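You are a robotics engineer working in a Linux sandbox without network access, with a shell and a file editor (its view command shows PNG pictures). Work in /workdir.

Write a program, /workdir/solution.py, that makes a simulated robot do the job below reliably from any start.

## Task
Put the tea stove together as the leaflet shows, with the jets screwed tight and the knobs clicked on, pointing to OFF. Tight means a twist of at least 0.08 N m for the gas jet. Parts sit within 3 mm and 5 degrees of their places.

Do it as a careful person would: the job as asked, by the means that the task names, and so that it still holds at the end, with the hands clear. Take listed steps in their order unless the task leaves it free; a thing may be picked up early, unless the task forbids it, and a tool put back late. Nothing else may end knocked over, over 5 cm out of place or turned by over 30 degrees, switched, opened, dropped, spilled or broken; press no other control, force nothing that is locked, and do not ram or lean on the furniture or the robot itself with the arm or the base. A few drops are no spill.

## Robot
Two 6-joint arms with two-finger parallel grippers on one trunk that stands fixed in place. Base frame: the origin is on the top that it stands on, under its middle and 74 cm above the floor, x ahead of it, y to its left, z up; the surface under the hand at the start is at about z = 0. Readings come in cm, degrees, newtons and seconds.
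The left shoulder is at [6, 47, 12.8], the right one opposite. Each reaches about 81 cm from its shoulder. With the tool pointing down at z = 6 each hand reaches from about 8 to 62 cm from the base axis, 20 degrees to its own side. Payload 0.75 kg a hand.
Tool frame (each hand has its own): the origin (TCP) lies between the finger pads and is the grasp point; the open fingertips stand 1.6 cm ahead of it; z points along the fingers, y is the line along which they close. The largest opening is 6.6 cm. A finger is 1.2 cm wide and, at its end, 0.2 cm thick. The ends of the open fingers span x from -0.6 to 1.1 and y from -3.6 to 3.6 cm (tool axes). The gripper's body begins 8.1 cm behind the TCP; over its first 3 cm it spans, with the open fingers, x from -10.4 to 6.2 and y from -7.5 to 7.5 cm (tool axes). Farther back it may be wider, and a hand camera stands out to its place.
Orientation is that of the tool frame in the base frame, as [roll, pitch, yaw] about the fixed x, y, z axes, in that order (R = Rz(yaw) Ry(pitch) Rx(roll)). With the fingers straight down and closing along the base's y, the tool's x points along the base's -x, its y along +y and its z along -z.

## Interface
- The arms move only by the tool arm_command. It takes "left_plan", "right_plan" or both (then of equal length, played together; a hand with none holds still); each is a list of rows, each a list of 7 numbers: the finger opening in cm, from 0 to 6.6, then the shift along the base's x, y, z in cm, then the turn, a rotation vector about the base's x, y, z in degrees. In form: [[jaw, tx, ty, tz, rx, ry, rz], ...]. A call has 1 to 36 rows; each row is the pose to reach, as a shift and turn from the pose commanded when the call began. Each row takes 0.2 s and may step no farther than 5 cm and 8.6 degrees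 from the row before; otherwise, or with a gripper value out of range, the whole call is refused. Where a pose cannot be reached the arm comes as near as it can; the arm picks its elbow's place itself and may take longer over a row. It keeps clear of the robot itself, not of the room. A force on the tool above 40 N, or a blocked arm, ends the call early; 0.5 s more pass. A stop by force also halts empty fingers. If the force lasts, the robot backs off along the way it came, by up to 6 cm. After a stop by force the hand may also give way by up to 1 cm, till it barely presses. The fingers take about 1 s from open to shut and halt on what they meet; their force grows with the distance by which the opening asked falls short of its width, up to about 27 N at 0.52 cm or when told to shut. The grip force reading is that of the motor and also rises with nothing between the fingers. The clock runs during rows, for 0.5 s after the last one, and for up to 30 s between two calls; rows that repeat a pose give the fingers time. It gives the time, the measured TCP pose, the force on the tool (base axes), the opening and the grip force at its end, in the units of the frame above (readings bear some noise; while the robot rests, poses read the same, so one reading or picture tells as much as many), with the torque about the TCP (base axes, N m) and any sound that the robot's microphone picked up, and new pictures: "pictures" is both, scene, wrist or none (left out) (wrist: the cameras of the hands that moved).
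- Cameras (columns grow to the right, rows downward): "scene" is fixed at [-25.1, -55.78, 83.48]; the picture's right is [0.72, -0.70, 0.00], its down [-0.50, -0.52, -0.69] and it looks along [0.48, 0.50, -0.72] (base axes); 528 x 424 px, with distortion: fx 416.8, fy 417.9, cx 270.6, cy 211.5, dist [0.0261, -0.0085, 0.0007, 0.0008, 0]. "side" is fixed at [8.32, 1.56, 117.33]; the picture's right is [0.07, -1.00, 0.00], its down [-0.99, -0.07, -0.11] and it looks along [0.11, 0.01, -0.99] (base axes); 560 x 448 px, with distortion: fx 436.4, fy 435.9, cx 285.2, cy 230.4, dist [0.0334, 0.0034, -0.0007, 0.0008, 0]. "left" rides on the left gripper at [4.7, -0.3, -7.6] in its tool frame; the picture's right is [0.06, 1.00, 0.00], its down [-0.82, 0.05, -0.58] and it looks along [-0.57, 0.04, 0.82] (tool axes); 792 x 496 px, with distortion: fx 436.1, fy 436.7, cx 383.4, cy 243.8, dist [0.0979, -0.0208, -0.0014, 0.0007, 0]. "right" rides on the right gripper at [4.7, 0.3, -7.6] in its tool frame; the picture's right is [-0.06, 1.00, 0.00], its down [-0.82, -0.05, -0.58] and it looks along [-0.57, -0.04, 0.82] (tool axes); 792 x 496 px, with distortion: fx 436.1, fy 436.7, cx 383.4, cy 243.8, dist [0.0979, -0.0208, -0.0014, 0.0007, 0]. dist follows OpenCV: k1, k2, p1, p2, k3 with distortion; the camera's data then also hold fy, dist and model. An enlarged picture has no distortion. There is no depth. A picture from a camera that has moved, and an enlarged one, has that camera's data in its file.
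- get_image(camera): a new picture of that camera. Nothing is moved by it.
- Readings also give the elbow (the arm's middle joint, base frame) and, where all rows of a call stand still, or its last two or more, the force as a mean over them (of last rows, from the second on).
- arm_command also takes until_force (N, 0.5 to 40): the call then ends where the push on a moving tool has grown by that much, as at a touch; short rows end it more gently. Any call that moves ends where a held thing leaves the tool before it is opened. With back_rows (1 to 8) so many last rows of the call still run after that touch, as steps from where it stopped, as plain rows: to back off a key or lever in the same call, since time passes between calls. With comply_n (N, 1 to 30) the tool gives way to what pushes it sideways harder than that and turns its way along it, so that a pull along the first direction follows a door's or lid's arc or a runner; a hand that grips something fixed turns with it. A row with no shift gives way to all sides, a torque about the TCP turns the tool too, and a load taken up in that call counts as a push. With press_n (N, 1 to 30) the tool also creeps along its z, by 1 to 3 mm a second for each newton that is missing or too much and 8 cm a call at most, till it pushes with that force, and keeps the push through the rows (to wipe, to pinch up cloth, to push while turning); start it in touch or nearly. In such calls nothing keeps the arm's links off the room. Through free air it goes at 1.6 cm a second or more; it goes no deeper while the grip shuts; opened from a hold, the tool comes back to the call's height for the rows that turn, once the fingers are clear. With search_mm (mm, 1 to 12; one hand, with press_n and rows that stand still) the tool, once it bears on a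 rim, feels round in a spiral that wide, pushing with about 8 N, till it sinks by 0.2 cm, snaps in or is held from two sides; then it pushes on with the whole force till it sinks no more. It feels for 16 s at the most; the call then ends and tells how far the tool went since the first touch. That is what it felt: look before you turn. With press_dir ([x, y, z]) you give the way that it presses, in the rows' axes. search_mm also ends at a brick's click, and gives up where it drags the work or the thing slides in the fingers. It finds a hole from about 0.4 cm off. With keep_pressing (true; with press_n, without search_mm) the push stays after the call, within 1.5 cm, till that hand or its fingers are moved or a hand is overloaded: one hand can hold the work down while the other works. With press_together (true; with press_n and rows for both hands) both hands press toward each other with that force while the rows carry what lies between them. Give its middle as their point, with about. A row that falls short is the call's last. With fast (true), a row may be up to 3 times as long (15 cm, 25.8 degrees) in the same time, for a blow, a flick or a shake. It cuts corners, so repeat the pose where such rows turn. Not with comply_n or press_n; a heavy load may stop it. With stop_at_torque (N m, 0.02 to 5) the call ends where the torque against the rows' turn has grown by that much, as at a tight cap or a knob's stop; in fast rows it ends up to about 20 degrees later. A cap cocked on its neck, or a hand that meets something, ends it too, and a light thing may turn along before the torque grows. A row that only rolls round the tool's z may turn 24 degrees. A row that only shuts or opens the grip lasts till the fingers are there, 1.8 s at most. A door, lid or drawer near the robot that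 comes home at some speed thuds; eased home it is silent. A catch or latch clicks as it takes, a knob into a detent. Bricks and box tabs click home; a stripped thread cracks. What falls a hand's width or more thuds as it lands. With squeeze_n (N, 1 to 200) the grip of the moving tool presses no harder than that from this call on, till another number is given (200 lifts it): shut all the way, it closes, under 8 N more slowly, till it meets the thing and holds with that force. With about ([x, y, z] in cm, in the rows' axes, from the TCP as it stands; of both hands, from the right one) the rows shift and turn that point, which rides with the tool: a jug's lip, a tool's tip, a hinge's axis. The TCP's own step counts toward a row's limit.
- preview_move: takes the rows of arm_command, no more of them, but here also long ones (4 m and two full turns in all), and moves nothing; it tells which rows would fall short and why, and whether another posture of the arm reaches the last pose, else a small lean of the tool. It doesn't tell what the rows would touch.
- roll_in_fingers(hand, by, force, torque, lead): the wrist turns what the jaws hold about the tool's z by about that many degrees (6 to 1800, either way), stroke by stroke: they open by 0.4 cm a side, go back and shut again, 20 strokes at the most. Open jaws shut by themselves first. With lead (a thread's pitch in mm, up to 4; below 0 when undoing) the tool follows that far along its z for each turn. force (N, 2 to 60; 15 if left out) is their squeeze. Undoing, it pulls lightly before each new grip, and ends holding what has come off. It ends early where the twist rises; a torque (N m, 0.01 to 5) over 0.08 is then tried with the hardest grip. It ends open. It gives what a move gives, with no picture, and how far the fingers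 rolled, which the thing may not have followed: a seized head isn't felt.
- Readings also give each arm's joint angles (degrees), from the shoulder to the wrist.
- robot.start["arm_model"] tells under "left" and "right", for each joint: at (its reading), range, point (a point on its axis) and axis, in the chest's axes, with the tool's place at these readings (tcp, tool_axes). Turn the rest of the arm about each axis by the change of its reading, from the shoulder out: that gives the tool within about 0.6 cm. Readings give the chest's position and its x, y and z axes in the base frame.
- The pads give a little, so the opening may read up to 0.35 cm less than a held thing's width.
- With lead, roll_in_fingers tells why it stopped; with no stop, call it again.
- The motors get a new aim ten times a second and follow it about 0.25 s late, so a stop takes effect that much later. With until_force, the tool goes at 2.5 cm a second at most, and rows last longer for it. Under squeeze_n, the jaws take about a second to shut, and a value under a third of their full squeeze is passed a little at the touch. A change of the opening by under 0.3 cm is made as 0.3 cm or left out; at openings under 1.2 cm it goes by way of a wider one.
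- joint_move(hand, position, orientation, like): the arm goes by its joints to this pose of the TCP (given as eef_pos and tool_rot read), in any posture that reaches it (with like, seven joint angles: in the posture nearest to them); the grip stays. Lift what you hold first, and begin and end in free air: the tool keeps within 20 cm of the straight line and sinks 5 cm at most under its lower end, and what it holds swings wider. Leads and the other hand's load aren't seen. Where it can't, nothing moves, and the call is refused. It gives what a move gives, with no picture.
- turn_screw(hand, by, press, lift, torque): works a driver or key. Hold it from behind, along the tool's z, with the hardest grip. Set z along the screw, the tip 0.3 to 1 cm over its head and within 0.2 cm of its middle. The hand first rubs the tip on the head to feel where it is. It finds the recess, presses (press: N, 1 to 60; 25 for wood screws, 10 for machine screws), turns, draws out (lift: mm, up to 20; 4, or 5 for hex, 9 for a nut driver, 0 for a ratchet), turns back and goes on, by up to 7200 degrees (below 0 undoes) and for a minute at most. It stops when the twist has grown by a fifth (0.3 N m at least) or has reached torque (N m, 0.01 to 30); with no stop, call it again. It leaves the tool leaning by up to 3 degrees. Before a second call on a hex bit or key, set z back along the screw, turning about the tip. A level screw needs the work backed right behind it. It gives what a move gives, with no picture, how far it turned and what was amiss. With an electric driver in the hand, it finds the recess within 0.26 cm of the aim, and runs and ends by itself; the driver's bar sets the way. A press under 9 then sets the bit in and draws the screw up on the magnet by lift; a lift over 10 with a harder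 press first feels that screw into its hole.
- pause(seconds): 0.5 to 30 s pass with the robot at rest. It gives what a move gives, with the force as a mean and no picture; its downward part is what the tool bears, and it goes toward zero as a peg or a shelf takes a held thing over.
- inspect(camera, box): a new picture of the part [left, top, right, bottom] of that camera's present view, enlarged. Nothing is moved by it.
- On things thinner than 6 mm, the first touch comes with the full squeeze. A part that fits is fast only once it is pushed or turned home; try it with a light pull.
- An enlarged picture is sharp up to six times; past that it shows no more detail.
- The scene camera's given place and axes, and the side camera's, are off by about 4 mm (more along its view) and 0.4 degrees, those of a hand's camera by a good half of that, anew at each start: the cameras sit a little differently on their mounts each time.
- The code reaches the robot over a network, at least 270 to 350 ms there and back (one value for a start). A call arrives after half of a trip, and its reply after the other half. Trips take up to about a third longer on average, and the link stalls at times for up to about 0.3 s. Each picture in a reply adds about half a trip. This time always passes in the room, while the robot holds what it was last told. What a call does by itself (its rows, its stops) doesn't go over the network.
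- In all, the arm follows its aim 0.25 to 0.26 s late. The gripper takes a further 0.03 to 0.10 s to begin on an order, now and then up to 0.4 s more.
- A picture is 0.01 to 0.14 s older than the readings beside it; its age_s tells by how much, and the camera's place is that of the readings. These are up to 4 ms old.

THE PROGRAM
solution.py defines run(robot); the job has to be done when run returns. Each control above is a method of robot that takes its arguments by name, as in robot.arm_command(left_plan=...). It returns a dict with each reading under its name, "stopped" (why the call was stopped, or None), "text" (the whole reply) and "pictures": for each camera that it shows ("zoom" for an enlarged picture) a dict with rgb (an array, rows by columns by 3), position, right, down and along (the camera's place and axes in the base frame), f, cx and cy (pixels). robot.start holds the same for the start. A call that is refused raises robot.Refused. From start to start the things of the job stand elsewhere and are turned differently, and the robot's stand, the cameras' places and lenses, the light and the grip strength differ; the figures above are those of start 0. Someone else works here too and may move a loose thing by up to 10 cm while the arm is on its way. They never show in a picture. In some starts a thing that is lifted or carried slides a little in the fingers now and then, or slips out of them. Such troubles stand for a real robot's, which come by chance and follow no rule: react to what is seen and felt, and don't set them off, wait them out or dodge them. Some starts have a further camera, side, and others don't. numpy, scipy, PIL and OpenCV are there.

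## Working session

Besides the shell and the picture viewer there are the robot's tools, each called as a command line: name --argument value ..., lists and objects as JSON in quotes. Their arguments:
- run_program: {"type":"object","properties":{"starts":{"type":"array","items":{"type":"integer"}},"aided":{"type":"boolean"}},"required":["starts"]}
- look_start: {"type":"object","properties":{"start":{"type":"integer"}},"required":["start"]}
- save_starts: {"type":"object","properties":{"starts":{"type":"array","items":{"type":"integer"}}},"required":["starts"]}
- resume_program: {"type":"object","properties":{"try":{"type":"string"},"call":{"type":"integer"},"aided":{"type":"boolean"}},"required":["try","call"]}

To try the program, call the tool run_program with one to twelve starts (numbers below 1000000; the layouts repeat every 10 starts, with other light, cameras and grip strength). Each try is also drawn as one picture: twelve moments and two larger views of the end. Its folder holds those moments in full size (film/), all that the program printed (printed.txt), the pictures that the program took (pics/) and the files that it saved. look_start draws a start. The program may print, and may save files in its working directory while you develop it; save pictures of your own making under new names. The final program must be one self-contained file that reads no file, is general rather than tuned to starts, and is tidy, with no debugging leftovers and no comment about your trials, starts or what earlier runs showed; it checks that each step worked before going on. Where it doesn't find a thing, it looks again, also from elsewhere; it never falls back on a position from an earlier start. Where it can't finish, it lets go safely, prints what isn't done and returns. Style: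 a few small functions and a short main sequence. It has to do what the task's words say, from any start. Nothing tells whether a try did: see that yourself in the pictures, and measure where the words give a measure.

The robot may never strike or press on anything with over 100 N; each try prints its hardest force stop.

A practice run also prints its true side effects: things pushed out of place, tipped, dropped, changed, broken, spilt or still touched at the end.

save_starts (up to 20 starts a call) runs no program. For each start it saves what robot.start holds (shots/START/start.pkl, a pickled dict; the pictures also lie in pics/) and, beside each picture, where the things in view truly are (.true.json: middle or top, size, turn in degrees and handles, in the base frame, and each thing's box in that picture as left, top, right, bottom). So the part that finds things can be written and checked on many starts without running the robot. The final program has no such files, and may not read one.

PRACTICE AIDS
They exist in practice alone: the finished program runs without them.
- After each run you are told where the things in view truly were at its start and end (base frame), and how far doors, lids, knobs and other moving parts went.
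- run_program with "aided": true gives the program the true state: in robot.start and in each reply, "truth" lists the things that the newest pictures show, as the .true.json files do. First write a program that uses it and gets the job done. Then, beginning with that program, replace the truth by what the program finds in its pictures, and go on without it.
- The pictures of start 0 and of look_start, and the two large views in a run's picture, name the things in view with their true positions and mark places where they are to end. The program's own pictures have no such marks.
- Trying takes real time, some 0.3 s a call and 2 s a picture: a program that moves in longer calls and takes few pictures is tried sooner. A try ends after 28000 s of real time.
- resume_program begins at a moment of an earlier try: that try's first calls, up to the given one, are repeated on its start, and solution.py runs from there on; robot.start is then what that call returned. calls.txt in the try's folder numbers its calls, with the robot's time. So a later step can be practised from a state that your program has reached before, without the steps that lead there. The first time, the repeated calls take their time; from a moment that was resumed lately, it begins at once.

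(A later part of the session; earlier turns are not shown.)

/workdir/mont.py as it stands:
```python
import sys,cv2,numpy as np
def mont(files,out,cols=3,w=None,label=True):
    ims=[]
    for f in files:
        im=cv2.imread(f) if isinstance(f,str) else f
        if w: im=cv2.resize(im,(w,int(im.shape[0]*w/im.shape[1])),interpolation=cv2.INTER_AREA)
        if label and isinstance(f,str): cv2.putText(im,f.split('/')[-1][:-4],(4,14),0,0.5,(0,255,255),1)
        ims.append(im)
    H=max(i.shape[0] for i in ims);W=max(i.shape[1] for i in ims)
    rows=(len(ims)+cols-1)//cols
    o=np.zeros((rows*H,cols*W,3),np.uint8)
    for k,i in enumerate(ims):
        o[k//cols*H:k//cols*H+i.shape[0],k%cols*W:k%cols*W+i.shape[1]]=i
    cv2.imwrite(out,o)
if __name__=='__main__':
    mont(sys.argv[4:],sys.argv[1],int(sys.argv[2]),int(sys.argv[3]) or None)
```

run_program --starts '[20,21,22,23,24,25,26,27,28,29]'

```text
start 20: the program ran to its end; ended at 1924 s after 1296 calls; force stops 4, the hardest at 46 N; side effects: none; picture: runs/030_start20/film.png
truly, at the start (base frame, cm): pan support middle [35.1, 32.7, 3.3], turned -142.0 degrees; mixer cup middle [9.7, 23.4, 1.5], turned 100.0 degrees; large flame crown middle [6.3, -32.3, 1.0], turned 170.0 degrees; large burner cap middle [22.5, 50.7, 0.9], turned 11.0 degrees; pan support middle [47.0, -26.6, 3.3], turned 16.0 degrees; mixer cup middle [26.1, -33.1, 1.5], turned 5.0 degrees; small flame crown middle [8.3, 12.4, 1.0], turned -176.0 degrees; small burner cap middle [24.5, -24.2, 0.9], turned -174.0 degrees; spill pan middle [14.3, -3.7, 1.3], turned -106.0 degrees; gas jet middle [15.0, 6.9, 0.8], turned 169.0 degrees; gas knob middle [28.8, 19.2, 1.3], turned 160.0 degrees; gas jet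 middle [33.1, -32.5, 0.8], turned -31.0 degrees; gas knob middle [10.7, -15.4, 1.3], turned -150.0 degrees
truly, at the end (base frame, cm): pan support middle [35.1, 32.7, 3.3], turned -142.0 degrees; mixer cup middle [9.7, 23.4, 1.5], turned 100.0 degrees; large flame crown middle [6.3, -32.3, 1.0], turned 170.0 degrees; large burner cap middle [22.5, 50.7, 0.9], turned 11.0 degrees; pan support middle [47.0, -26.6, 3.3], turned 16.0 degrees; mixer cup middle [26.1, -33.1, 1.5], turned 5.0 degrees; small flame crown middle [8.3, 12.4, 1.0], turned -176.0 degrees; small burner cap middle [24.5, -24.2, 0.9], turned -174.0 degrees; spill pan middle [14.3, -3.7, 1.3], turned -106.0 degrees; gas jet middle [36.9, 8.5, 6.7], turned 27.0 degrees; gas knob middle [28.8, 19.2, 1.3], turned 160.0 degrees; gas jet middle [16.8, 4.9, 1.2], turned 157.0 degrees; gas knob middle [10.7, -15.4, 1.3], turned -150.0 degrees
Trying again, as the left arm stopped: stopped in row 18 (left hand): the held thing left the tool; the commanded pose is now the measured one.
Trying again, as the gas jet does not go into its seat.
Trying again, as the gas jet does not go into its seat.
Trying again, as the left arm stopped: stopped in row 1 (left hand): the force on the tool passed its limit at 46 N (the readings are from after the stop); the commanded pose is now the measured one.
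Trying again, as the left arm stopped: stopped in row 1 (left hand): the force on the tool passed its limit at 40 N (the readings are from after the stop); the commanded pose is now the measured one.
Trying again, as the left arm stopped: stopped in row 1 (left hand): the force on the tool passed its limit at 42 N (the readings are from after the stop); the commanded pose is now the measured one.
Trying again, as the left arm stopped: stopped in row 1 (left hand): the force on the tool passed its limit at 40 N (the readings are from after the stop); the commanded pose is now the measured one.
Trying again, as the gas jet does not go into its seat.
TROUBLE 0 gas jet
real 1705s, cpu 60s, sim 1924s, calls 1312

start 21: the program ran to its end; ended at 1446 s after 793 calls; force stops 0; side effects: none; picture: runs/030_start21/film.png
truly, at the start (base frame, cm): pan support middle [49.2, 31.7, 3.3], turned 128.0 degrees; mixer cup middle [20.2, 30.1, 1.5], turned 53.0 degrees; large flame crown middle [16.6, -31.2, 1.0], turned 156.0 degrees; large burner cap middle [53.6, 46.7, 0.9], turned -110.0 degrees; pan support middle [36.7, -29.4, 3.3], turned 100.0 degrees; mixer cup middle [34.6, -46.8, 1.5], turned -84.0 degrees; small flame crown middle [42.9, 52.3, 1.0], turned 62.0 degrees; small burner cap middle [20.3, -44.0, 0.9], turned 3.0 degrees; spill pan middle [19.0, -0.4, 1.3], turned -79.0 degrees; gas jet middle [23.7, 13.5, 0.8], turned -168.0 degrees; gas knob middle [33.2, 30.1, 1.3], turned -54.0 degrees; gas jet middle [54.4, -15.6, 0.8], turned -73.0 degrees; gas knob middle [19.7, -14.6, 1.3], turned -42.0 degrees
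truly, at the end (base frame, cm): pan support middle [49.2, 31.7, 3.3], turned 128.0 degrees; mixer cup middle [20.2, 30.1, 1.5], turned 53.0 degrees; large flame crown middle [16.6, -31.2, 1.0], turned 156.0 degrees; large burner cap middle [53.6, 46.7, 0.9], turned -110.0 degrees; pan support middle [36.7, -29.4, 3.3], turned 100.0 degrees; mixer cup middle [34.6, -46.8, 1.5], turned -84.0 degrees; small flame crown middle [42.9, 52.3, 1.0], turned 62.0 degrees; small burner cap middle [20.3, -44.0, 0.9], turned 3.0 degrees; spill pan middle [19.0, -0.4, 1.3], turned -79.0 degrees; gas jet middle [41.9, 13.5, 6.7], turned 112.0 degrees; gas knob middle [33.2, 30.1, 1.3], turned -54.0 degrees; gas jet middle [45.2, 42.5, 1.2], turned 121.0 degrees; gas knob middle [19.7, -14.6, 1.3], turned -42.0 degrees
Trying again, as the left arm stopped: stopped in row 5 (left hand): the held thing left the tool; the commanded pose is now the measured one.
Trying again, as the left arm stopped: stopped in row 16 (left hand): the held thing left the tool; the commanded pose is now the measured one.
Trying again, as the gas jet does not go into its seat.
No gas jet was found.
TROUBLE 0 gas jet
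real 1232s, cpu 105s, sim 1446s, calls 809

start 22: the program ran to its end; ended at 2534 s after 1477 calls; force stops 0; side effects: none; picture: runs/030_start22/film.png
truly, at the start (base frame, cm): pan support middle [45.1, 21.3, 3.3], turned 126.0 degrees; mixer cup middle [21.1, 17.9, 1.5], turned -56.0 degrees; large flame crown middle [31.5, -50.8, 1.0], turned -22.0 degrees; large burner cap middle [43.3, 41.5, 0.9], turned -96.0 degrees; pan support middle [49.0, -37.7, 3.3], turned -50.0 degrees; mixer cup middle [42.0, -55.6, 1.5], turned 39.0 degrees; small flame crown middle [33.4, 38.4, 1.0], turned -17.0 degrees; small burner cap middle [32.1, -29.3, 0.9], turned 55.0 degrees; spill pan middle [18.5, -25.2, 1.3], turned 41.0 degrees; gas jet middle [25.1, 7.0, 0.8], turned 107.0 degrees; gas knob middle [26.8, -6.0, 1.3], turned -132.0 degrees; gas jet middle [16.2, -3.9, 0.8], turned 16.0 degrees; gas knob middle [24.1, -13.9, 1.3], turned 66.0 degrees
truly, at the end (base frame, cm): pan support middle [45.1, 21.3, 3.3], turned 126.0 degrees; mixer cup middle [21.1, 17.9, 1.5], turned -56.0 degrees; large flame crown middle [31.5, -50.8, 1.0], turned -22.0 degrees; large burner cap middle [43.3, 41.5, 0.9], turned -96.0 degrees; pan support middle [49.0, -37.7, 3.3], turned -50.0 degrees; mixer cup middle [42.0, -55.6, 1.5], turned 39.0 degrees; small flame crown middle [33.4, 38.4, 1.0], turned -17.0 degrees; small burner cap middle [32.1, -29.3, 0.9], turned 55.0 degrees; spill pan middle [18.5, -25.2, 1.3], turned 41.0 degrees; gas jet middle [41.7, -14.6, 6.5], turned 60.0 degrees; gas knob middle [26.8, -6.0, 1.3], turned -132.0 degrees; gas jet middle [41.9, 3.5, 6.7], turned -18.0 degrees; gas knob middle [24.1, -13.9, 1.3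], turned 66.0 degrees
Trying again, as the gas jet does not go into its seat.
Trying again, as the right arm stopped: stopped in row 6 (right hand): the held thing left the tool; the commanded pose is now the measured one.
Trying again, as the gas jet is not where it was.
Trying again, as a move of the right arm was refused: row 8 steps farther than a row can; nothing moved.
Trying again, as the gas jet came off its stud.
No gas jet was found.
TROUBLE 1 gas jet
real 2152s, cpu 163s, sim 2534s, calls 1492

start 23: the program ran to its end; ended at 1466 s after 754 calls; force stops 0; side effects: none; picture: runs/030_start23/film.png
truly, at the start (base frame, cm): pan support middle [45.4, 23.5, 3.3], turned 144.0 degrees; mixer cup middle [34.3, 39.3, 1.5], turned -64.0 degrees; large flame crown middle [17.4, -29.8, 1.0], turned 76.0 degrees; large burner cap middle [23.6, 6.2, 0.9], turned 91.0 degrees; pan support middle [52.8, -35.9, 3.3], turned -175.0 degrees; mixer cup middle [32.8, -31.8, 1.5], turned -91.0 degrees; small flame crown middle [21.5, 31.3, 1.0], turned 81.0 degrees; small burner cap middle [24.0, -46.1, 0.9], turned -157.0 degrees; spill pan middle [17.2, -9.6, 1.3], turned 93.0 degrees; gas jet middle [19.4, 18.0, 0.8], turned 147.0 degrees; gas knob middle [59.6, 2.8, 1.3], turned 53.0 degrees; gas jet middle [27.1, -14.2, 0.8], turned 94.0 degrees; gas knob middle [20.2, -19.8, 1.3], turned 19.0 degrees; leaflet middle [74.8, -14.0, 13.3], turned -85.0 degrees
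truly, at the end (base frame, cm): pan support middle [45.4, 23.5, 3.3], turned 144.0 degrees; mixer cup middle [34.3, 39.3, 1.5], turned -64.0 degrees; large flame crown middle [17.4, -29.8, 1.0], turned 76.0 degrees; large burner cap middle [23.6, 6.2, 0.9], turned 91.0 degrees; pan support middle [52.8, -35.9, 3.3], turned -175.0 degrees; mixer cup middle [32.8, -31.8, 1.5], turned -91.0 degrees; small flame crown middle [21.5, 31.3, 1.0], turned 81.0 degrees; small burner cap middle [24.0, -46.1, 0.9], turned -157.0 degrees; spill pan middle [17.2, -9.6, 1.3], turned 93.0 degrees; gas jet middle [41.9, 3.5, 6.7], turned -155.0 degrees; gas knob middle [59.6, 2.8, 1.3], turned 53.0 degrees; gas jet middle [41.9, -13.5, 7.0], turned -178.0 degrees; gas knob middle [20.2, -19.8, 1.3], turned 19.0 degrees
Trying again, as the right arm stopped: stopped in row 7 (right hand): the held thing left the tool; the commanded pose is now the measured one.
No gas jet was found.
TROUBLE 1 gas jet
real 1224s, cpu 105s, sim 1466s, calls 770

start 24: the program ran to its end; ended at 1321 s after 783 calls; force stops 0; side effects: none; picture: runs/030_start24/film.png
truly, at the start (base frame, cm): pan support middle [40.1, 27.5, 3.3], turned -163.0 degrees; mixer cup middle [12.6, 19.4, 1.5], turned -110.0 degrees; large flame crown middle [18.6, -31.0, 1.0], turned 174.0 degrees; large burner cap middle [42.0, 43.6, 0.9], turned -11.0 degrees; pan support middle [41.2, -28.8, 3.3], turned -82.0 degrees; mixer cup middle [38.4, -46.5, 1.5], turned 124.0 degrees; small flame crown middle [29.0, 50.7, 1.0], turned -166.0 degrees; small burner cap middle [20.0, -16.8, 0.9], turned 31.0 degrees; spill pan middle [15.7, 1.0, 1.3], turned -171.0 degrees; gas jet middle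 [17.3, 13.2, 0.8], turned 3.0 degrees; gas knob middle [8.7, -14.8, 1.3], turned 177.0 degrees; gas jet middle [26.9, -34.3, 0.8], turned -91.0 degrees; gas knob middle [12.7, -22.8, 1.3], turned -39.0 degrees
truly, at the end (base frame, cm): pan support middle [40.1, 27.5, 3.3], turned -163.0 degrees; mixer cup middle [12.6, 19.4, 1.5], turned -110.0 degrees; large flame crown middle [18.6, -31.0, 1.0], turned 174.0 degrees; large burner cap middle [42.0, 43.6, 0.9], turned -11.0 degrees; pan support middle [41.2, -28.8, 3.3], turned -82.0 degrees; mixer cup middle [38.4, -46.5, 1.5], turned 124.0 degrees; small flame crown middle [29.0, 50.7, 1.0], turned -166.0 degrees; small burner cap middle [20.0, -16.8, 0.9], turned 31.0 degrees; spill pan middle [15.7, 1.0, 1.3], turned -171.0 degrees; gas jet middle [36.9, 8.5, 6.7], turned 54.0 degrees; gas knob middle [8.7, -14.8, 1.3], turned 177.0 degrees; gas jet middle [48.9, 43.4, 0.8], turned -91.0 degrees; gas knob middle [12.7, -22.8, 1.3], turned -39.0 degrees
Trying again, as the left arm stopped: stopped in row 9 (left hand): the held thing left the tool; the commanded pose is now the measured one.
Trying again, as a move of the left arm was refused: row 18 steps farther than a row can; nothing moved.
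Trying again, as the left arm stopped: stopped in row 5 (left hand): the held thing left the tool; the commanded pose is now the measured one.
Trying again, as the gas jet does not go into its seat.
Trying again, as the gas jet does not go into its seat.
Trying again, as the left arm stopped: stopped in row 1 (left hand): the arm was blocked (hand on something outside); the commanded pose is now the measured one.
TROUBLE 0 gas jet
real 1154s, cpu 47s, sim 1321s, calls 798

start 25: the program ran to its end; ended at 1439 s after 814 calls; force stops 1, the hardest at 40 N; side effects: none; picture: runs/030_start25/film.png
truly, at the start (base frame, cm): pan support middle [52.3, 23.4, 3.3], turned 178.0 degrees; mixer cup middle [39.5, 17.8, 1.5], turned 23.0 degrees; large flame crown middle [8.6, -31.7, 1.0], turned -132.0 degrees; large burner cap middle [20.4, 13.1, 0.9], turned -160.0 degrees; pan support middle [46.5, -39.6, 3.3], turned 143.0 degrees; mixer cup middle [33.5, -54.9, 1.5], turned 110.0 degrees; small flame crown middle [31.0, 30.1, 1.0], turned 108.0 degrees; small burner cap middle [22.8, -35.6, 0.9], turned 102.0 degrees; spill pan middle [10.0, -14.3, 1.3], turned 23.0 degrees; gas jet middle [22.5, 3.3, 0.8], turned -49.0 degrees; gas knob middle [24.9, -12.3, 1.3], turned -85.0 degrees; gas jet middle [28.3, -40.7, 0.8], turned -2.0 degrees; gas knob middle [31.6, -30.1, 1.3], turned 118.0 degrees
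truly, at the end (base frame, cm): pan support middle [52.3, 23.4, 3.3], turned 178.0 degrees; mixer cup middle [39.5, 17.8, 1.5], turned 23.0 degrees; large flame crown middle [8.6, -31.7, 1.0], turned -132.0 degrees; large burner cap middle [20.4, 13.1, 0.9], turned -160.0 degrees; pan support middle [46.5, -39.6, 3.3], turned 143.0 degrees; mixer cup middle [33.5, -54.9, 1.5], turned 110.0 degrees; small flame crown middle [31.0, 30.1, 1.0], turned 108.0 degrees; small burner cap middle [22.8, -35.6, 0.9], turned 102.0 degrees; spill pan middle [10.0, -14.3, 1.3], turned 23.0 degrees; gas jet middle [41.6, -0.1, 6.6], turned 62.0 degrees; gas knob middle [24.9, -12.3, 1.3], turned -85.0 degrees; gas jet middle [28.7, -44.5, 1.2], turned 109.0 degrees; gas knob middle [31.6, -30.1, 1.3], turned 118.0 degrees
Trying again, as the gas jet came off its stud.
Trying again, as the right arm stopped: stopped in row 5 (right hand): the held thing left the tool; the commanded pose is now the measured one.
Trying again, as the gas jet does not go into its seat.
No gas jet was found.
TROUBLE 0 gas jet
real 1233s, cpu 117s, sim 1439s, calls 830

start 26: the program ran to its end; ended at 1298 s after 686 calls; force stops 0; side effects: none; picture: runs/030_start26/film.png
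truly, at the start (base frame, cm): pan support middle [42.4, 42.5, 3.3], turned 100.0 degrees; mixer cup middle [17.1, 29.3, 1.5], turned 160.0 degrees; large flame crown middle [9.4, -29.4, 1.0], turned 59.0 degrees; large burner cap middle [20.6, 50.5, 0.9], turned -154.0 degrees; pan support middle [33.7, -17.2, 3.3], turned 22.0 degrees; mixer cup middle [10.5, -4.4, 1.5], turned 165.0 degrees; small flame crown middle [40.1, 58.7, 1.0], turned 92.0 degrees; small burner cap middle [44.8, -32.9, 0.9], turned 62.0 degrees; spill pan middle [17.6, 6.7, 1.3], turned 63.0 degrees; gas jet middle [42.5, 31.1, 0.8], turned 158.0 degrees; gas knob middle [48.3, 22.7, 1.3], turned 86.0 degrees; gas jet middle [21.6, -14.6, 0.8], turned -52.0 degrees; gas knob middle [38.7, -43.9, 1.3], turned 3.0 degrees
truly, at the end (base frame, cm): pan support middle [42.4, 42.5, 3.3], turned 100.0 degrees; mixer cup middle [17.1, 29.3, 1.5], turned 160.0 degrees; large flame crown middle [13.9, -33.2, 1.0], turned 60.0 degrees; large burner cap middle [20.6, 50.5, 0.9], turned -154.0 degrees; pan support middle [33.7, -17.2, 3.3], turned 22.0 degrees; mixer cup middle [10.5, -4.4, 1.5], turned 165.0 degrees; small flame crown middle [40.1, 58.7, 1.0], turned 92.0 degrees; small burner cap middle [44.8, -32.9, 0.9], turned 62.0 degrees; spill pan middle [17.6, 6.7, 1.3], turned 63.0 degrees; gas jet middle [36.9, 18.5, 6.7], turned -135.0 degrees; gas knob middle [48.3, 22.7, 1.3], turned 86.0 degrees; gas jet middle [36.9, 1.5, 6.9], turned -62.0 degrees; gas knob middle [38.7, -43.9, 1.3], turned 3.0 degrees
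Trying again, as the right arm stopped: stopped in row 1 (right hand): the held thing left the tool; the commanded pose is now the measured one.
No gas jet was found.
TROUBLE 1 gas jet
real 1130s, cpu 105s, sim 1298s, calls 702

start 27: the program ran to its end; ended at 1798 s after 954 calls; force stops 1, the hardest at 40 N; side effects: none; picture: runs/030_start27/film.png
truly, at the start (base frame, cm): pan support middle [47.6, 25.6, 3.3], turned -11.0 degrees; mixer cup middle [26.2, 26.4, 1.5], turned -167.0 degrees; large flame crown middle [21.1, -57.0, 1.0], turned 108.0 degrees; large burner cap middle [32.3, 44.9, 0.9], turned 23.0 degrees; pan support middle [50.8, -39.6, 3.3], turned 56.0 degrees; mixer cup middle [13.7, -29.7, 1.5], turned 126.0 degrees; small flame crown middle [23.3, 34.8, 1.0], turned 72.0 degrees; small burner cap middle [34.3, -40.3, 0.9], turned 27.0 degrees; spill pan middle [20.4, -8.0, 1.3], turned -77.0 degrees; gas jet middle [25.6, 13.2, 0.8], turned -162.0 degrees; gas knob middle [22.8, 6.9, 1.3], turned -43.0 degrees; gas jet middle [16.2, 1.8, 0.8], turned 134.0 degrees; gas knob middle [23.1, -30.8, 1.3], turned 93.0 degrees
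truly, at the end (base frame, cm): pan support middle [47.6, 25.6, 3.3], turned -11.0 degrees; mixer cup middle [26.2, 26.4, 1.5], turned -167.0 degrees; large flame crown middle [21.1, -57.0, 1.0], turned 108.0 degrees; large burner cap middle [32.3, 44.9, 0.9], turned 23.0 degrees; pan support middle [50.8, -39.6, 3.3], turned 56.0 degrees; mixer cup middle [13.7, -29.7, 1.5], turned 126.0 degrees; small flame crown middle [23.3, 34.8, 1.0], turned 72.0 degrees; small burner cap middle [34.3, -40.3, 0.9], turned 27.0 degrees; spill pan middle [20.4, -8.0, 1.3], turned -77.0 degrees; gas jet middle [41.9, 3.5, 6.7], turned 59.0 degrees; gas knob middle [22.8, 6.9, 1.3], turned -43.0 degrees; gas jet middle [43.4, -13.1, 6.7], turned -142.0 degrees; gas knob middle [23.1, -30.8, 1.3], turned 93.0 degrees
Trying again, as the right arm stopped: stopped in row 2 (right hand): the force on the tool passed its limit at 40 N (the readings are from after the stop); the commanded pose is now the measured one.
No gas jet was found.
TROUBLE 1 gas jet
real 1423s, cpu 107s, sim 1798s, calls 970

start 28: the program ran to its end; ended at 1133 s after 604 calls; force stops 0; side effects: none; picture: runs/030_start28/film.png
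truly, at the start (base frame, cm): pan support middle [49.0, 35.8, 3.3], turned 17.0 degrees; mixer cup middle [26.9, 39.4, 1.5], turned 99.0 degrees; large flame crown middle [60.1, -32.9, 1.0], turned -90.0 degrees; large burner cap middle [15.1, 33.5, 0.9], turned 3.0 degrees; pan support middle [40.7, -22.8, 3.3], turned -90.0 degrees; mixer cup middle [18.1, 5.9, 1.5], turned -80.0 degrees; small flame crown middle [19.4, 19.2, 1.0], turned -106.0 degrees; small burner cap middle [42.7, -39.0, 0.9], turned 39.0 degrees; spill pan middle [26.1, -19.6, 1.3], turned 165.0 degrees; gas jet middle [36.7, 42.9, 0.8], turned -160.0 degrees; gas knob middle [24.5, 52.0, 1.3], turned 69.0 degrees; gas jet middle [36.1, -39.5, 0.8], turned -66.0 degrees; gas knob middle [25.9, -35.1, 1.3], turned 154.0 degrees
truly, at the end (base frame, cm): pan support middle [49.0, 35.8, 3.3], turned 17.0 degrees; mixer cup middle [26.9, 39.4, 1.5], turned 99.0 degrees; large flame crown middle [60.1, -32.9, 1.0], turned -90.0 degrees; large burner cap middle [15.1, 33.5, 0.9], turned 3.0 degrees; pan support middle [40.7, -22.8, 3.3], turned -90.0 degrees; mixer cup middle [18.1, 5.9, 1.5], turned -80.0 degrees; small flame crown middle [19.4, 19.2, 1.0], turned -106.0 degrees; small burner cap middle [42.7, -39.0, 0.9], turned 39.0 degrees; spill pan middle [26.1, -19.6, 1.3], turned 165.0 degrees; gas jet middle [41.9, 13.5, 6.7], turned 32.0 degrees; gas knob middle [24.5, 52.0, 1.3], turned 69.0 degrees; gas jet middle [41.9, -3.5, 7.0], turned -111.0 degrees; gas knob middle [25.9, -35.1, 1.3], turned 154.0 degrees
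Trying again, as the right arm stopped: stopped in row 11 (right hand): the held thing left the tool; the commanded pose is now the measured one.
No gas jet was found.
TROUBLE 1 gas jet
real 985s, cpu 96s, sim 1133s, calls 620

start 29: the program ran to its end; ended at 1359 s after 712 calls; force stops 0; side effects: none; picture: runs/030_start29/film.png
truly, at the start (base frame, cm): pan support middle [44.5, 30.7, 3.3], turned 18.0 degrees; mixer cup middle [29.1, 39.5, 1.5], turned -51.0 degrees; large flame crown middle [30.5, -54.3, 1.0], turned 144.0 degrees; large burner cap middle [40.3, 45.8, 0.9], turned -97.0 degrees; pan support middle [50.6, -35.4, 3.3], turned 155.0 degrees; mixer cup middle [53.0, -16.7, 1.5], turned -167.0 degrees; small flame crown middle [25.4, 1.9, 1.0], turned 1.0 degrees; small burner cap middle [31.5, -30.3, 0.9], turned -86.0 degrees; spill pan middle [18.7, -31.3, 1.3], turned 100.0 degrees; gas jet middle [25.2, -3.7, 0.8], turned 137.0 degrees; gas knob middle [16.5, 1.2, 1.3], turned -78.0 degrees; gas jet middle [34.2, -36.6, 0.8], turned 5.0 degrees; gas knob middle [21.3, -12.1, 1.3], turned -74.0 degrees; leaflet middle [71.7, 7.4, 13.3], turned -97.0 degrees
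truly, at the end (base frame, cm): pan support middle [44.5, 30.7, 3.3], turned 18.0 degrees; mixer cup middle [29.1, 39.5, 1.5], turned -51.0 degrees; large flame crown middle [30.5, -54.3, 1.0], turned 144.0 degrees; large burner cap middle [40.3, 45.8, 0.9], turned -97.0 degrees; pan support middle [50.6, -35.4, 3.3], turned 155.0 degrees; mixer cup middle [53.0, -16.7, 1.5], turned -167.0 degrees; small flame crown middle [25.4, 1.9, 1.0], turned 1.0 degrees; small burner cap middle [31.5, -30.3, 0.9], turned -86.0 degrees; spill pan middle [18.7, -31.3, 1.3], turned 100.0 degrees; gas jet middle [41.9, 3.5, 6.7], turned -137.0 degrees; gas knob middle [16.5, 1.2, 1.3], turned -78.0 degrees; gas jet middle [41.9, -13.5, 7.0], turned 129.0 degrees; gas knob middle [21.3, -12.1, 1.3], turned -74.0 degrees
Trying again, as the right arm stopped: stopped in row 7 (right hand): the held thing left the tool; the commanded pose is now the measured one.
No gas jet was found.
TROUBLE 1 gas jet
real 1154s, cpu 104s, sim 1359s, calls 728
```

```bash
cd /workdir; for s in 28 29 26 21; do echo "== $s"; grep -E "stroke|twist|RETRY|plan|reply" runs/030_start$s/notes.txt | cut -c1-150 | head -28; done
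```

```text
== 28
 266.0 plan gas jet left [35.91 42.68  0.65] [ -8.73  30.39   1.83 -59.58  -0.02   0.01  -0.  ] [36.19 43.19  0.8 ]
 311.4 plan gas jet left [37.   44.    0.46] [-3.87 31.94  1.24 49.14  0.03 42.38  0.01] [37. 44.  0.]
 377.6 plan gas jet left [37.02 43.97  1.16] [-5.57 31.16  2.55 -9.05  0.28 -4.56 -0.01] seat
 433.1 twist -155.63 0.66
 433.1 stroke 154.94 False [-0.21  0.12 -0.07] 1.47
 455.3 twist -156.31 0.36
 455.3 stroke 311.08 False [ 0.01  0.04 -0.27] 1.43
 479.3 twist -156.02 0.23
 479.3 stroke 311.18 False [ 0.31 -0.08 -0.26] 1.43
 500.8 reply stopped in row 26 (left hand): the torque grew by the amount asked; the commanded pose is now the measured one
 501.9 twist -150.19 1.96
 501.9 stroke 305.52 True [-0.03  0.05 -0.49] 1.45
 516.0 reply stopped in row 2 (left hand): the torque grew by the amount asked; the commanded pose is now the measured one
 517.1 twist -61.99 1.95
 517.1 stroke 1.52 True [-0.11  0.03 -0.5 ] 1.45
 537.1 plan gas jet right [ 35.49 -39.68   0.64] [ 15.51  30.27   1.72 -81.49  -0.   -48.01   0.  ] [ 37. -44.   0.]
 590.5 plan gas jet right [ 37.05 -43.88   1.  ] [ 5.69 31.2   2.4   8.79 -0.39 -4.45  0.02] seat
 659.0 reply stopped in row 3 (right hand): the torque grew by the amount asked; the commanded pose is now the measured one
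 660.0 twist -2.31 0.87
 664.5 reply stopped in row 11 (right hand): the held thing left the tool; the commanded pose is now the measured one
 664.5 RETRY the right arm stopped: stopped in row 11 (right hand): the held thing left the tool; the commanded pose is now the measured one
== 29
 274.8 plan gas jet right [25.19 -3.74  0.66] [ 66.19  47.05   1.97 -18.93  -0.   -25.     0.  ] [ 28.19 -39.19   0.8 ]
 332.2 plan gas jet right [ 29.24 -39.85   0.51] [ 14.62  24.89   1.29 -59.41  -0.32  41.79  -0.12] [17. 20.  0.]
 393.5 plan gas jet left [17.12 20.06  1.17] [-67.62  29.15   2.57  -6.74  -0.62  -3.5    0.02] seat
 462.4 twist -156.13 0.36
 462.4 stroke 157.11 False [-0.14  0.09 -0.07] 1.46
 481.2 twist -155.92 0.55
 481.2 stroke 310.95 False [ 0.02  0.03 -0.27] 1.46
 509.2 twist -156.10 0.31
 509.2 stroke 311.18 False [ 0.02  0.06 -0.02] 1.46
 533.8 reply stopped in row 25 (left hand): the torque grew by the amount asked; the commanded pose is now the measured one
 534.8 twist -130.12 1.77
 534.8 stroke 285.43 True [ 0.12  0.06 -0.55] 1.46
 548.0 reply stopped in row 3 (left hand): the torque grew by the amount asked; the commanded pose is now the measured one
 549.0 twist -44.71 1.77
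 549.0 stroke 4.81 True [-0.04  0.07 -0.15] 1.46
 570.0 plan gas jet right [ 34.35 -36.72   0.64] [ 19.75  30.44   1.82 -14.42  -0.    -0.01   0.  ] [ 33.   -34.85   0.8 ]
 614.4 plan gas jet right [ 32.92 -36.01   0.79] [ 20.59  28.77   1.87  69.79  -0.27 -47.94   0.12] [ 29. -36.   0.]
 671.0 plan gas jet right [ 29.05 -36.04   1.09] [25.37 25.49  2.49  4.84 -0.26 -4.39  0.01] seat
 722.4 reply stopped in row 3 (right hand): the torque grew by the amount asked; the commanded pose is now the measured one
 723.4 twist -20.64 1.22
 727.7 twist -156.43 0.32
 727.7 stroke 156.96 False [-0.35 -0.27 -0.02] 1.48
 750.4 twist -156.29 0.43
 750.4 stroke 311.85 False [ 0.14 -0.1  -0.13] 1.43
 777.1 twist -156.88 -0.04
 777.1 stroke 312.67 False [-0.04 -0.17 -0.27] 1.46
 803.1 twist -156.82 0.00
 803.1 stroke 312.10 False [-0.05 -0.16 -0.31] 1.43
== 26
 274.6 plan gas jet left [42.12 30.12  0.7 ] [-24.63  39.85   1.88  93.58   0.02   0.     0.  ] [14.15 16.    0.8 ]
 333.7 plan gas jet left [13.07 15.96  0.34] [-78.68  31.67   1.43  78.81   0.05 -47.81  -0.02] [13. 20.  0.]
 394.4 plan gas jet left [13.   19.86  1.04] [-75.55  28.08   2.42   0.68  -0.22  -0.25   0.  ] seat
 452.0 twist -156.09 0.53
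 452.0 stroke 152.66 False [-0.24  0.12 -0.06] 1.46
 476.5 twist -156.13 0.21
 476.5 stroke 311.24 False [ 0.03  0.08 -0.21] 1.44
 502.5 twist -156.20 0.22
 502.5 stroke 311.80 False [-0.01  0.1  -0.29] 1.44
 528.6 reply stopped in row 26 (left hand): the torque grew by the amount asked; the commanded pose is now the measured one
 529.7 twist -144.75 1.77
 529.7 stroke 299.01 True [-0.02  0.11 -0.37] 1.44
 545.8 reply stopped in row 5 (left hand): the torque grew by the amount asked; the commanded pose is now the measured one
 546.9 twist -101.26 1.68
 546.9 stroke 45.53 True [-0.51 -0.23 -0.42] 1.46
 564.4 reply stopped in row 6 (left hand): the torque grew by the amount asked; the commanded pose is now the measured one
 565.5 twist -54.11 1.77
 565.5 stroke 43.93 True [-0.15 -0.1  -0.45] 1.46
 584.1 reply stopped in row 9 (left hand): the torque grew by the amount asked; the commanded pose is now the measured one
 585.2 twist -54.13 1.69
 585.2 stroke 89.28 True [-0.17 -0.39 -0.51] 1.46
 603.8 reply stopped in row 3 (left hand): the torque grew by the amount asked; the commanded pose is now the measured one
 604.9 twist 31.65 1.88
 604.9 stroke 3.94 True [-0.02  0.09 -0.5 ] 1.46
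 625.4 plan gas jet right [ 21.49 -15.79   0.65] [ 63.54  34.89   1.98 -27.05   0.03 -10.    -0.  ] [ 13.81 -24.81   0.8 ]
 676.4 plan gas jet right [ 13.15 -23.69   0.46] [  74.68   24.76    1.55 -119.91   -1.05  -47.34    0.46] [ 13. -24.   0.]
 742.2 plan gas jet right [ 13.03 -24.09   0.64] [72.94 23.93  2.04  2.1   0.07 -4.22 -0.  ] seat
 803.4 reply stopped in row 3 (right hand): the torque grew by the amount asked; the commanded pose is now the measured one
== 21
 274.8 plan gas jet left [24.   14.59  0.67] [-60.54  37.15   1.85  74.89   0.    -0.02  -0.  ] [17.81 24.81  0.8 ]
 325.5 plan gas jet left [17.02 24.04  0.69] [-66.9   25.89   1.48 -68.11  -0.5   41.82  -0.19] [17. 20.  0.]
 383.3 plan gas jet left [17.03 19.95  1.16] [-67.87  29.19   2.56   7.79  -0.35  -4.32   0.01] seat
 411.3 reply stopped in row 5 (left hand): the held thing left the tool; the commanded pose is now the measured one
 411.3 RETRY the left arm stopped: stopped in row 5 (left hand): the held thing left the tool; the commanded pose is now the measured one
 420.8 plan gas jet left [17.41 16.6   0.74] [-68.99  32.61   1.92  62.61   0.    -0.02  -0.  ] [17.81 24.81  0.8 ]
 475.6 plan gas jet left [16.98 23.88  0.65] [-67.13  26.02   1.43 -67.83  -0.97  41.68  -0.37] [17. 12.  0.]
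 535.6 plan gas jet left [16.96 11.94  1.17] [-72.66  36.72   2.56 -18.09  -0.38  -3.92   0.01] seat
 590.6 twist -156.09 0.38
 590.6 stroke 155.97 False [-0.11  0.06 -0.12] 1.44
 615.4 twist -156.14 0.35
 615.4 stroke 311.02 False [ 0.04 -0.   -0.21] 1.44
 638.9 twist -156.44 0.35
 638.9 stroke 311.82 False [ 0.05 -0.   -0.41] 1.44
 658.3 reply stopped in row 9 (left hand): the torque grew by the amount asked; the commanded pose is now the measured one
 659.4 twist 72.83 1.01
 663.7 reply stopped in row 16 (left hand): the held thing left the tool; the commanded pose is now the measured one
 663.7 RETRY the left arm stopped: stopped in row 16 (left hand): the held thing left the tool; the commanded pose is now the measured one
 724.9 plan gas jet right [ 54.81 -14.51   0.66] [ 33.83  58.05   1.73 161.11   0.01  15.     0.  ] [ 40.19 -43.19   0.8 ]
 784.0 plan gas jet right [ 40.99 -43.94   0.54] [  3.53  35.9    1.33 -48.36   0.02  41.91   0.01] [13. 20.  0.]
 850.2 plan gas jet left [13.15 20.31  1.1 ] [-74.99  27.67   2.5  -46.05   1.53  -2.86  -0.04] seat
 972.0 RETRY the gas jet does not go into its seat
```

```bash
cd /workdir; sed -n '/STATE 0/,$p' runs/030_start21/notes.txt | grep -v -E " (seen|twist|reply) " | awk '$1<425 || ($1>780 && $1<975)' | cut -c1-210
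```

```text
 257.5 STATE 0
 274.8 plan gas jet left [24.   14.59  0.67] [-60.54  37.15   1.85  74.89   0.    -0.02  -0.  ] [17.81 24.81  0.8 ]
 284.5 pick #16 q1.00 n43 s1.00 [ 0.06  0.07 -0.1  -0.01 -0.   -2.18]
 294.0   adv [ 0.08 -0.04  0.06 -0.32 -0.02  0.37] 1.83:4 1.45:3 1.05:5 0.71:4 0.44:4 0.26:4 0.18:4 -0.06:5
 295.8 gripped 1.44 [ 0.07 -0.    0.09 -0.13  0.03  0.38]
 309.2 held #17 q0.96 n25 s0.45 [ 0.06  0.05 -0.12  0.02 -0.09  0.07]
 321.7   adv [-0.02 -0.06  0.11  0.49  0.24  0.01] 1.10:4 0.81:5 0.62:5 0.39:4 0.30:4 0.12:5 0.00:4 -0.09:4 -0.11:14 -0.11:6
 321.7 set down -0.11
 325.5 plan gas jet left [17.02 24.04  0.69] [-66.9   25.89   1.48 -68.11  -0.5   41.82  -0.19] [17. 20.  0.]
 332.3 pick #18 q0.90 n40 s1.00 [ 0.23 -0.05 -0.17 -0.01  0.01 -1.85]
 348.4   adv [-0.03  0.02 -0.1  -0.39  0.5   0.48] 1.83:3 1.42:4 1.04:4 0.75:4 0.40:4 0.30:4 0.10:3 0.10:7 0.09:8 0.09:8 0.09:11 0.09:12 0.09:17 0.10:7
 350.0 gripped 1.44 [ 0.16 -0.1  -0.05 -0.8   0.36  0.65]
 369.0 held #19 q0.88 n27 s0.49 [ 0.05 -0.14 -0.21  0.01  0.06  0.4 ]
 379.7   adv [-0.02  0.05 -0.    0.1   0.47  0.08] 1.09:3 0.82:3 0.72:3 0.37:2 0.18:2 0.02:3 -0.01:6 0.00:11 0.00:4
 379.7 set down 0.00
 383.3 plan gas jet left [17.03 19.95  1.16] [-67.87  29.19   2.56   7.79  -0.35  -4.32   0.01] seat
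 396.2 pick #20 q0.94 n36 s1.00 [-0.03 -0.08 -0.24 -0.06 -0.03  3.45]
 407.0   adv [-0.02 -0.01  0.01  0.23  0.14 -0.06] 1.78:5 1.40:4 1.06:5 0.65:5 0.36:5 0.26:5 0.08:5 -0.01:5
 408.8 gripped 1.44 [-0.09 -0.05  0.03  0.08  0.54 -0.19]
 411.3 RETRY the left arm stopped: stopped in row 5 (left hand): the held thing left the tool; the commanded pose is now the measured one
 420.8 plan gas jet left [17.41 16.6   0.74] [-68.99  32.61   1.92  62.61   0.    -0.02  -0.  ] [17.81 24.81  0.8 ]
 780.1   adv [ 0.01 -0.07  0.26  0.08  0.05 -0.16] 1.14:4 0.85:5 0.64:4 0.51:3 0.37:4 0.24:4 0.09:5 -0.11:4 -0.24:4 -0.26:11 -0.26:9
 780.1 set down -0.26
 784.0 plan gas jet right [ 40.99 -43.94   0.54] [  3.53  35.9    1.33 -48.36   0.02  41.91   0.01] [13. 20.  0.]
 796.8 pick #38 q0.98 n41 s1.00 [-0.12 -0.05  0.06  0.01 -0.01  0.01]
 807.4   adv [0.03 0.02 0.   0.07 0.51 0.07] 1.76:4 1.35:3 0.87:5 0.59:3 0.31:4 0.24:4 0.08:3 0.05:4 -0.00:8
 809.2 gripped 1.48 [ 0.11  0.22  0.   -0.01  0.32  0.41]
 829.5 held #39 q0.94 n31 s0.54 [ 0.06 -0.23 -0.15 -0.05  0.01  0.08]
 846.5   adv [-0.15 -0.27  0.07 -1.76 -0.74  1.06] 1.11:4 0.92:3 0.69:2 0.50:3 0.36:3 0.32:2 0.13:3 -0.08:5 -0.08:5 -0.08:6 -0.08:6 -0.08:7 -0.07:4
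 846.5 set down -0.07
 850.2 plan gas jet left [13.15 20.31  1.1 ] [-74.99  27.67   2.5  -46.05   1.53  -2.86  -0.04] seat
 877.0 pick #40 q0.78 n36 s1.00 [-0.02 -0.23 -0.17 -0.11  0.01  1.4 ]
 886.4   adv [ 0.01 -0.02 -0.03  0.12 -0.23  0.41] 1.85:4 1.51:5 1.14:5 0.73:4 0.44:6 0.27:6 0.20:4 0.03:4
 888.0 gripped 1.48 [ 0.07  0.    0.02  0.3  -0.32  0.42]
 899.0 held #41 q1.00 n18 s0.42 [ -0.31  -0.02  -0.61  -0.21 -20.92  -0.83]
 899.0 stove #42 q0.88 n173 s0.14 [ 0.   -0.   -0.   -0.02  0.05  0.14]
 903.6 held #43 q1.00 n18 s0.42 [ 0.01  0.   -0.01  0.35 -0.44  0.19]
 903.6 stove #44 q0.94 n190 s0.15 [0.08 0.   0.   0.08 0.47 0.17]
 909.9   adv [-0.05  0.02 -1.72  0.58  0.87 -0.16] 1.75:25 1.71:34 1.72:22
 913.6 held #45 q0.88 n17 s0.40 [ 0.11 -0.    0.24  0.1  -0.79  0.16]
 913.6 stove #46 q0.95 n186 s0.13 [ 0.05 -0.03  0.    0.29  0.54  0.34]
 921.4 held #47 q0.82 n17 s0.40 [-0.01 -0.01  0.04 -0.04 -0.24 -0.14]
 921.4 stove #48 q0.94 n187 s0.14 [0.06 0.01 0.02 0.18 0.51 0.17]
 927.8   adv [-0.07  0.05 -1.5   1.32  1.16 -0.19] 1.50:5 1.51:3 1.50:4 1.49:14 1.50:4
 931.7 held #49 q0.83 n18 s0.43 [ 0.01  0.02  0.02  0.11 -0.14  0.26]
 931.7 stove #50 q0.93 n179 s0.14 [ 0.07 -0.01 -0.02  0.12  0.37  0.16]
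 940.6 held #51 q0.88 n17 s0.40 [ 0.01 -0.02 -0.04  0.12  0.06 -0.5 ]
 940.6 stove #52 q0.91 n189 s0.15 [ 0.05 -0.01 -0.01  0.31  0.41  0.26]
 950.1   adv [-0.03  0.04 -1.54  0.7   0.76 -0.02] 1.54:12 1.56:10 1.56:11 1.56:12 1.55:5 1.54:7 1.54:20 1.54:10
 953.9 held #53 q0.88 n17 s0.40 [ 0.03  0.01 -0.04 -0.14  0.14 -0.88]
 953.9 stove #54 q0.88 n190 s0.15 [ 0.06 -0.01  0.02  0.3   0.39  0.35]
 960.7 held #55 q0.93 n17 s0.40 [-0.02  0.02  0.04 -0.03  0.03 -0.57]
 960.7 stove #56 q0.91 n187 s0.14 [ 0.08 -0.01  0.02  0.16  0.45  0.28]
 969.5   adv [-0.04  0.01 -1.53  0.91  1.51  0.46] 1.52:5 1.53:3 1.53:5 1.54:6 1.52:10 1.53:7
 972.0 RETRY the gas jet does not go into its seat
```

```bash
cd /workdir; python3 mont.py v/a.png 3 640 runs/030_start21/n0{16,18,20,40,41,43}*.jpg
```

```text
(no output)
```

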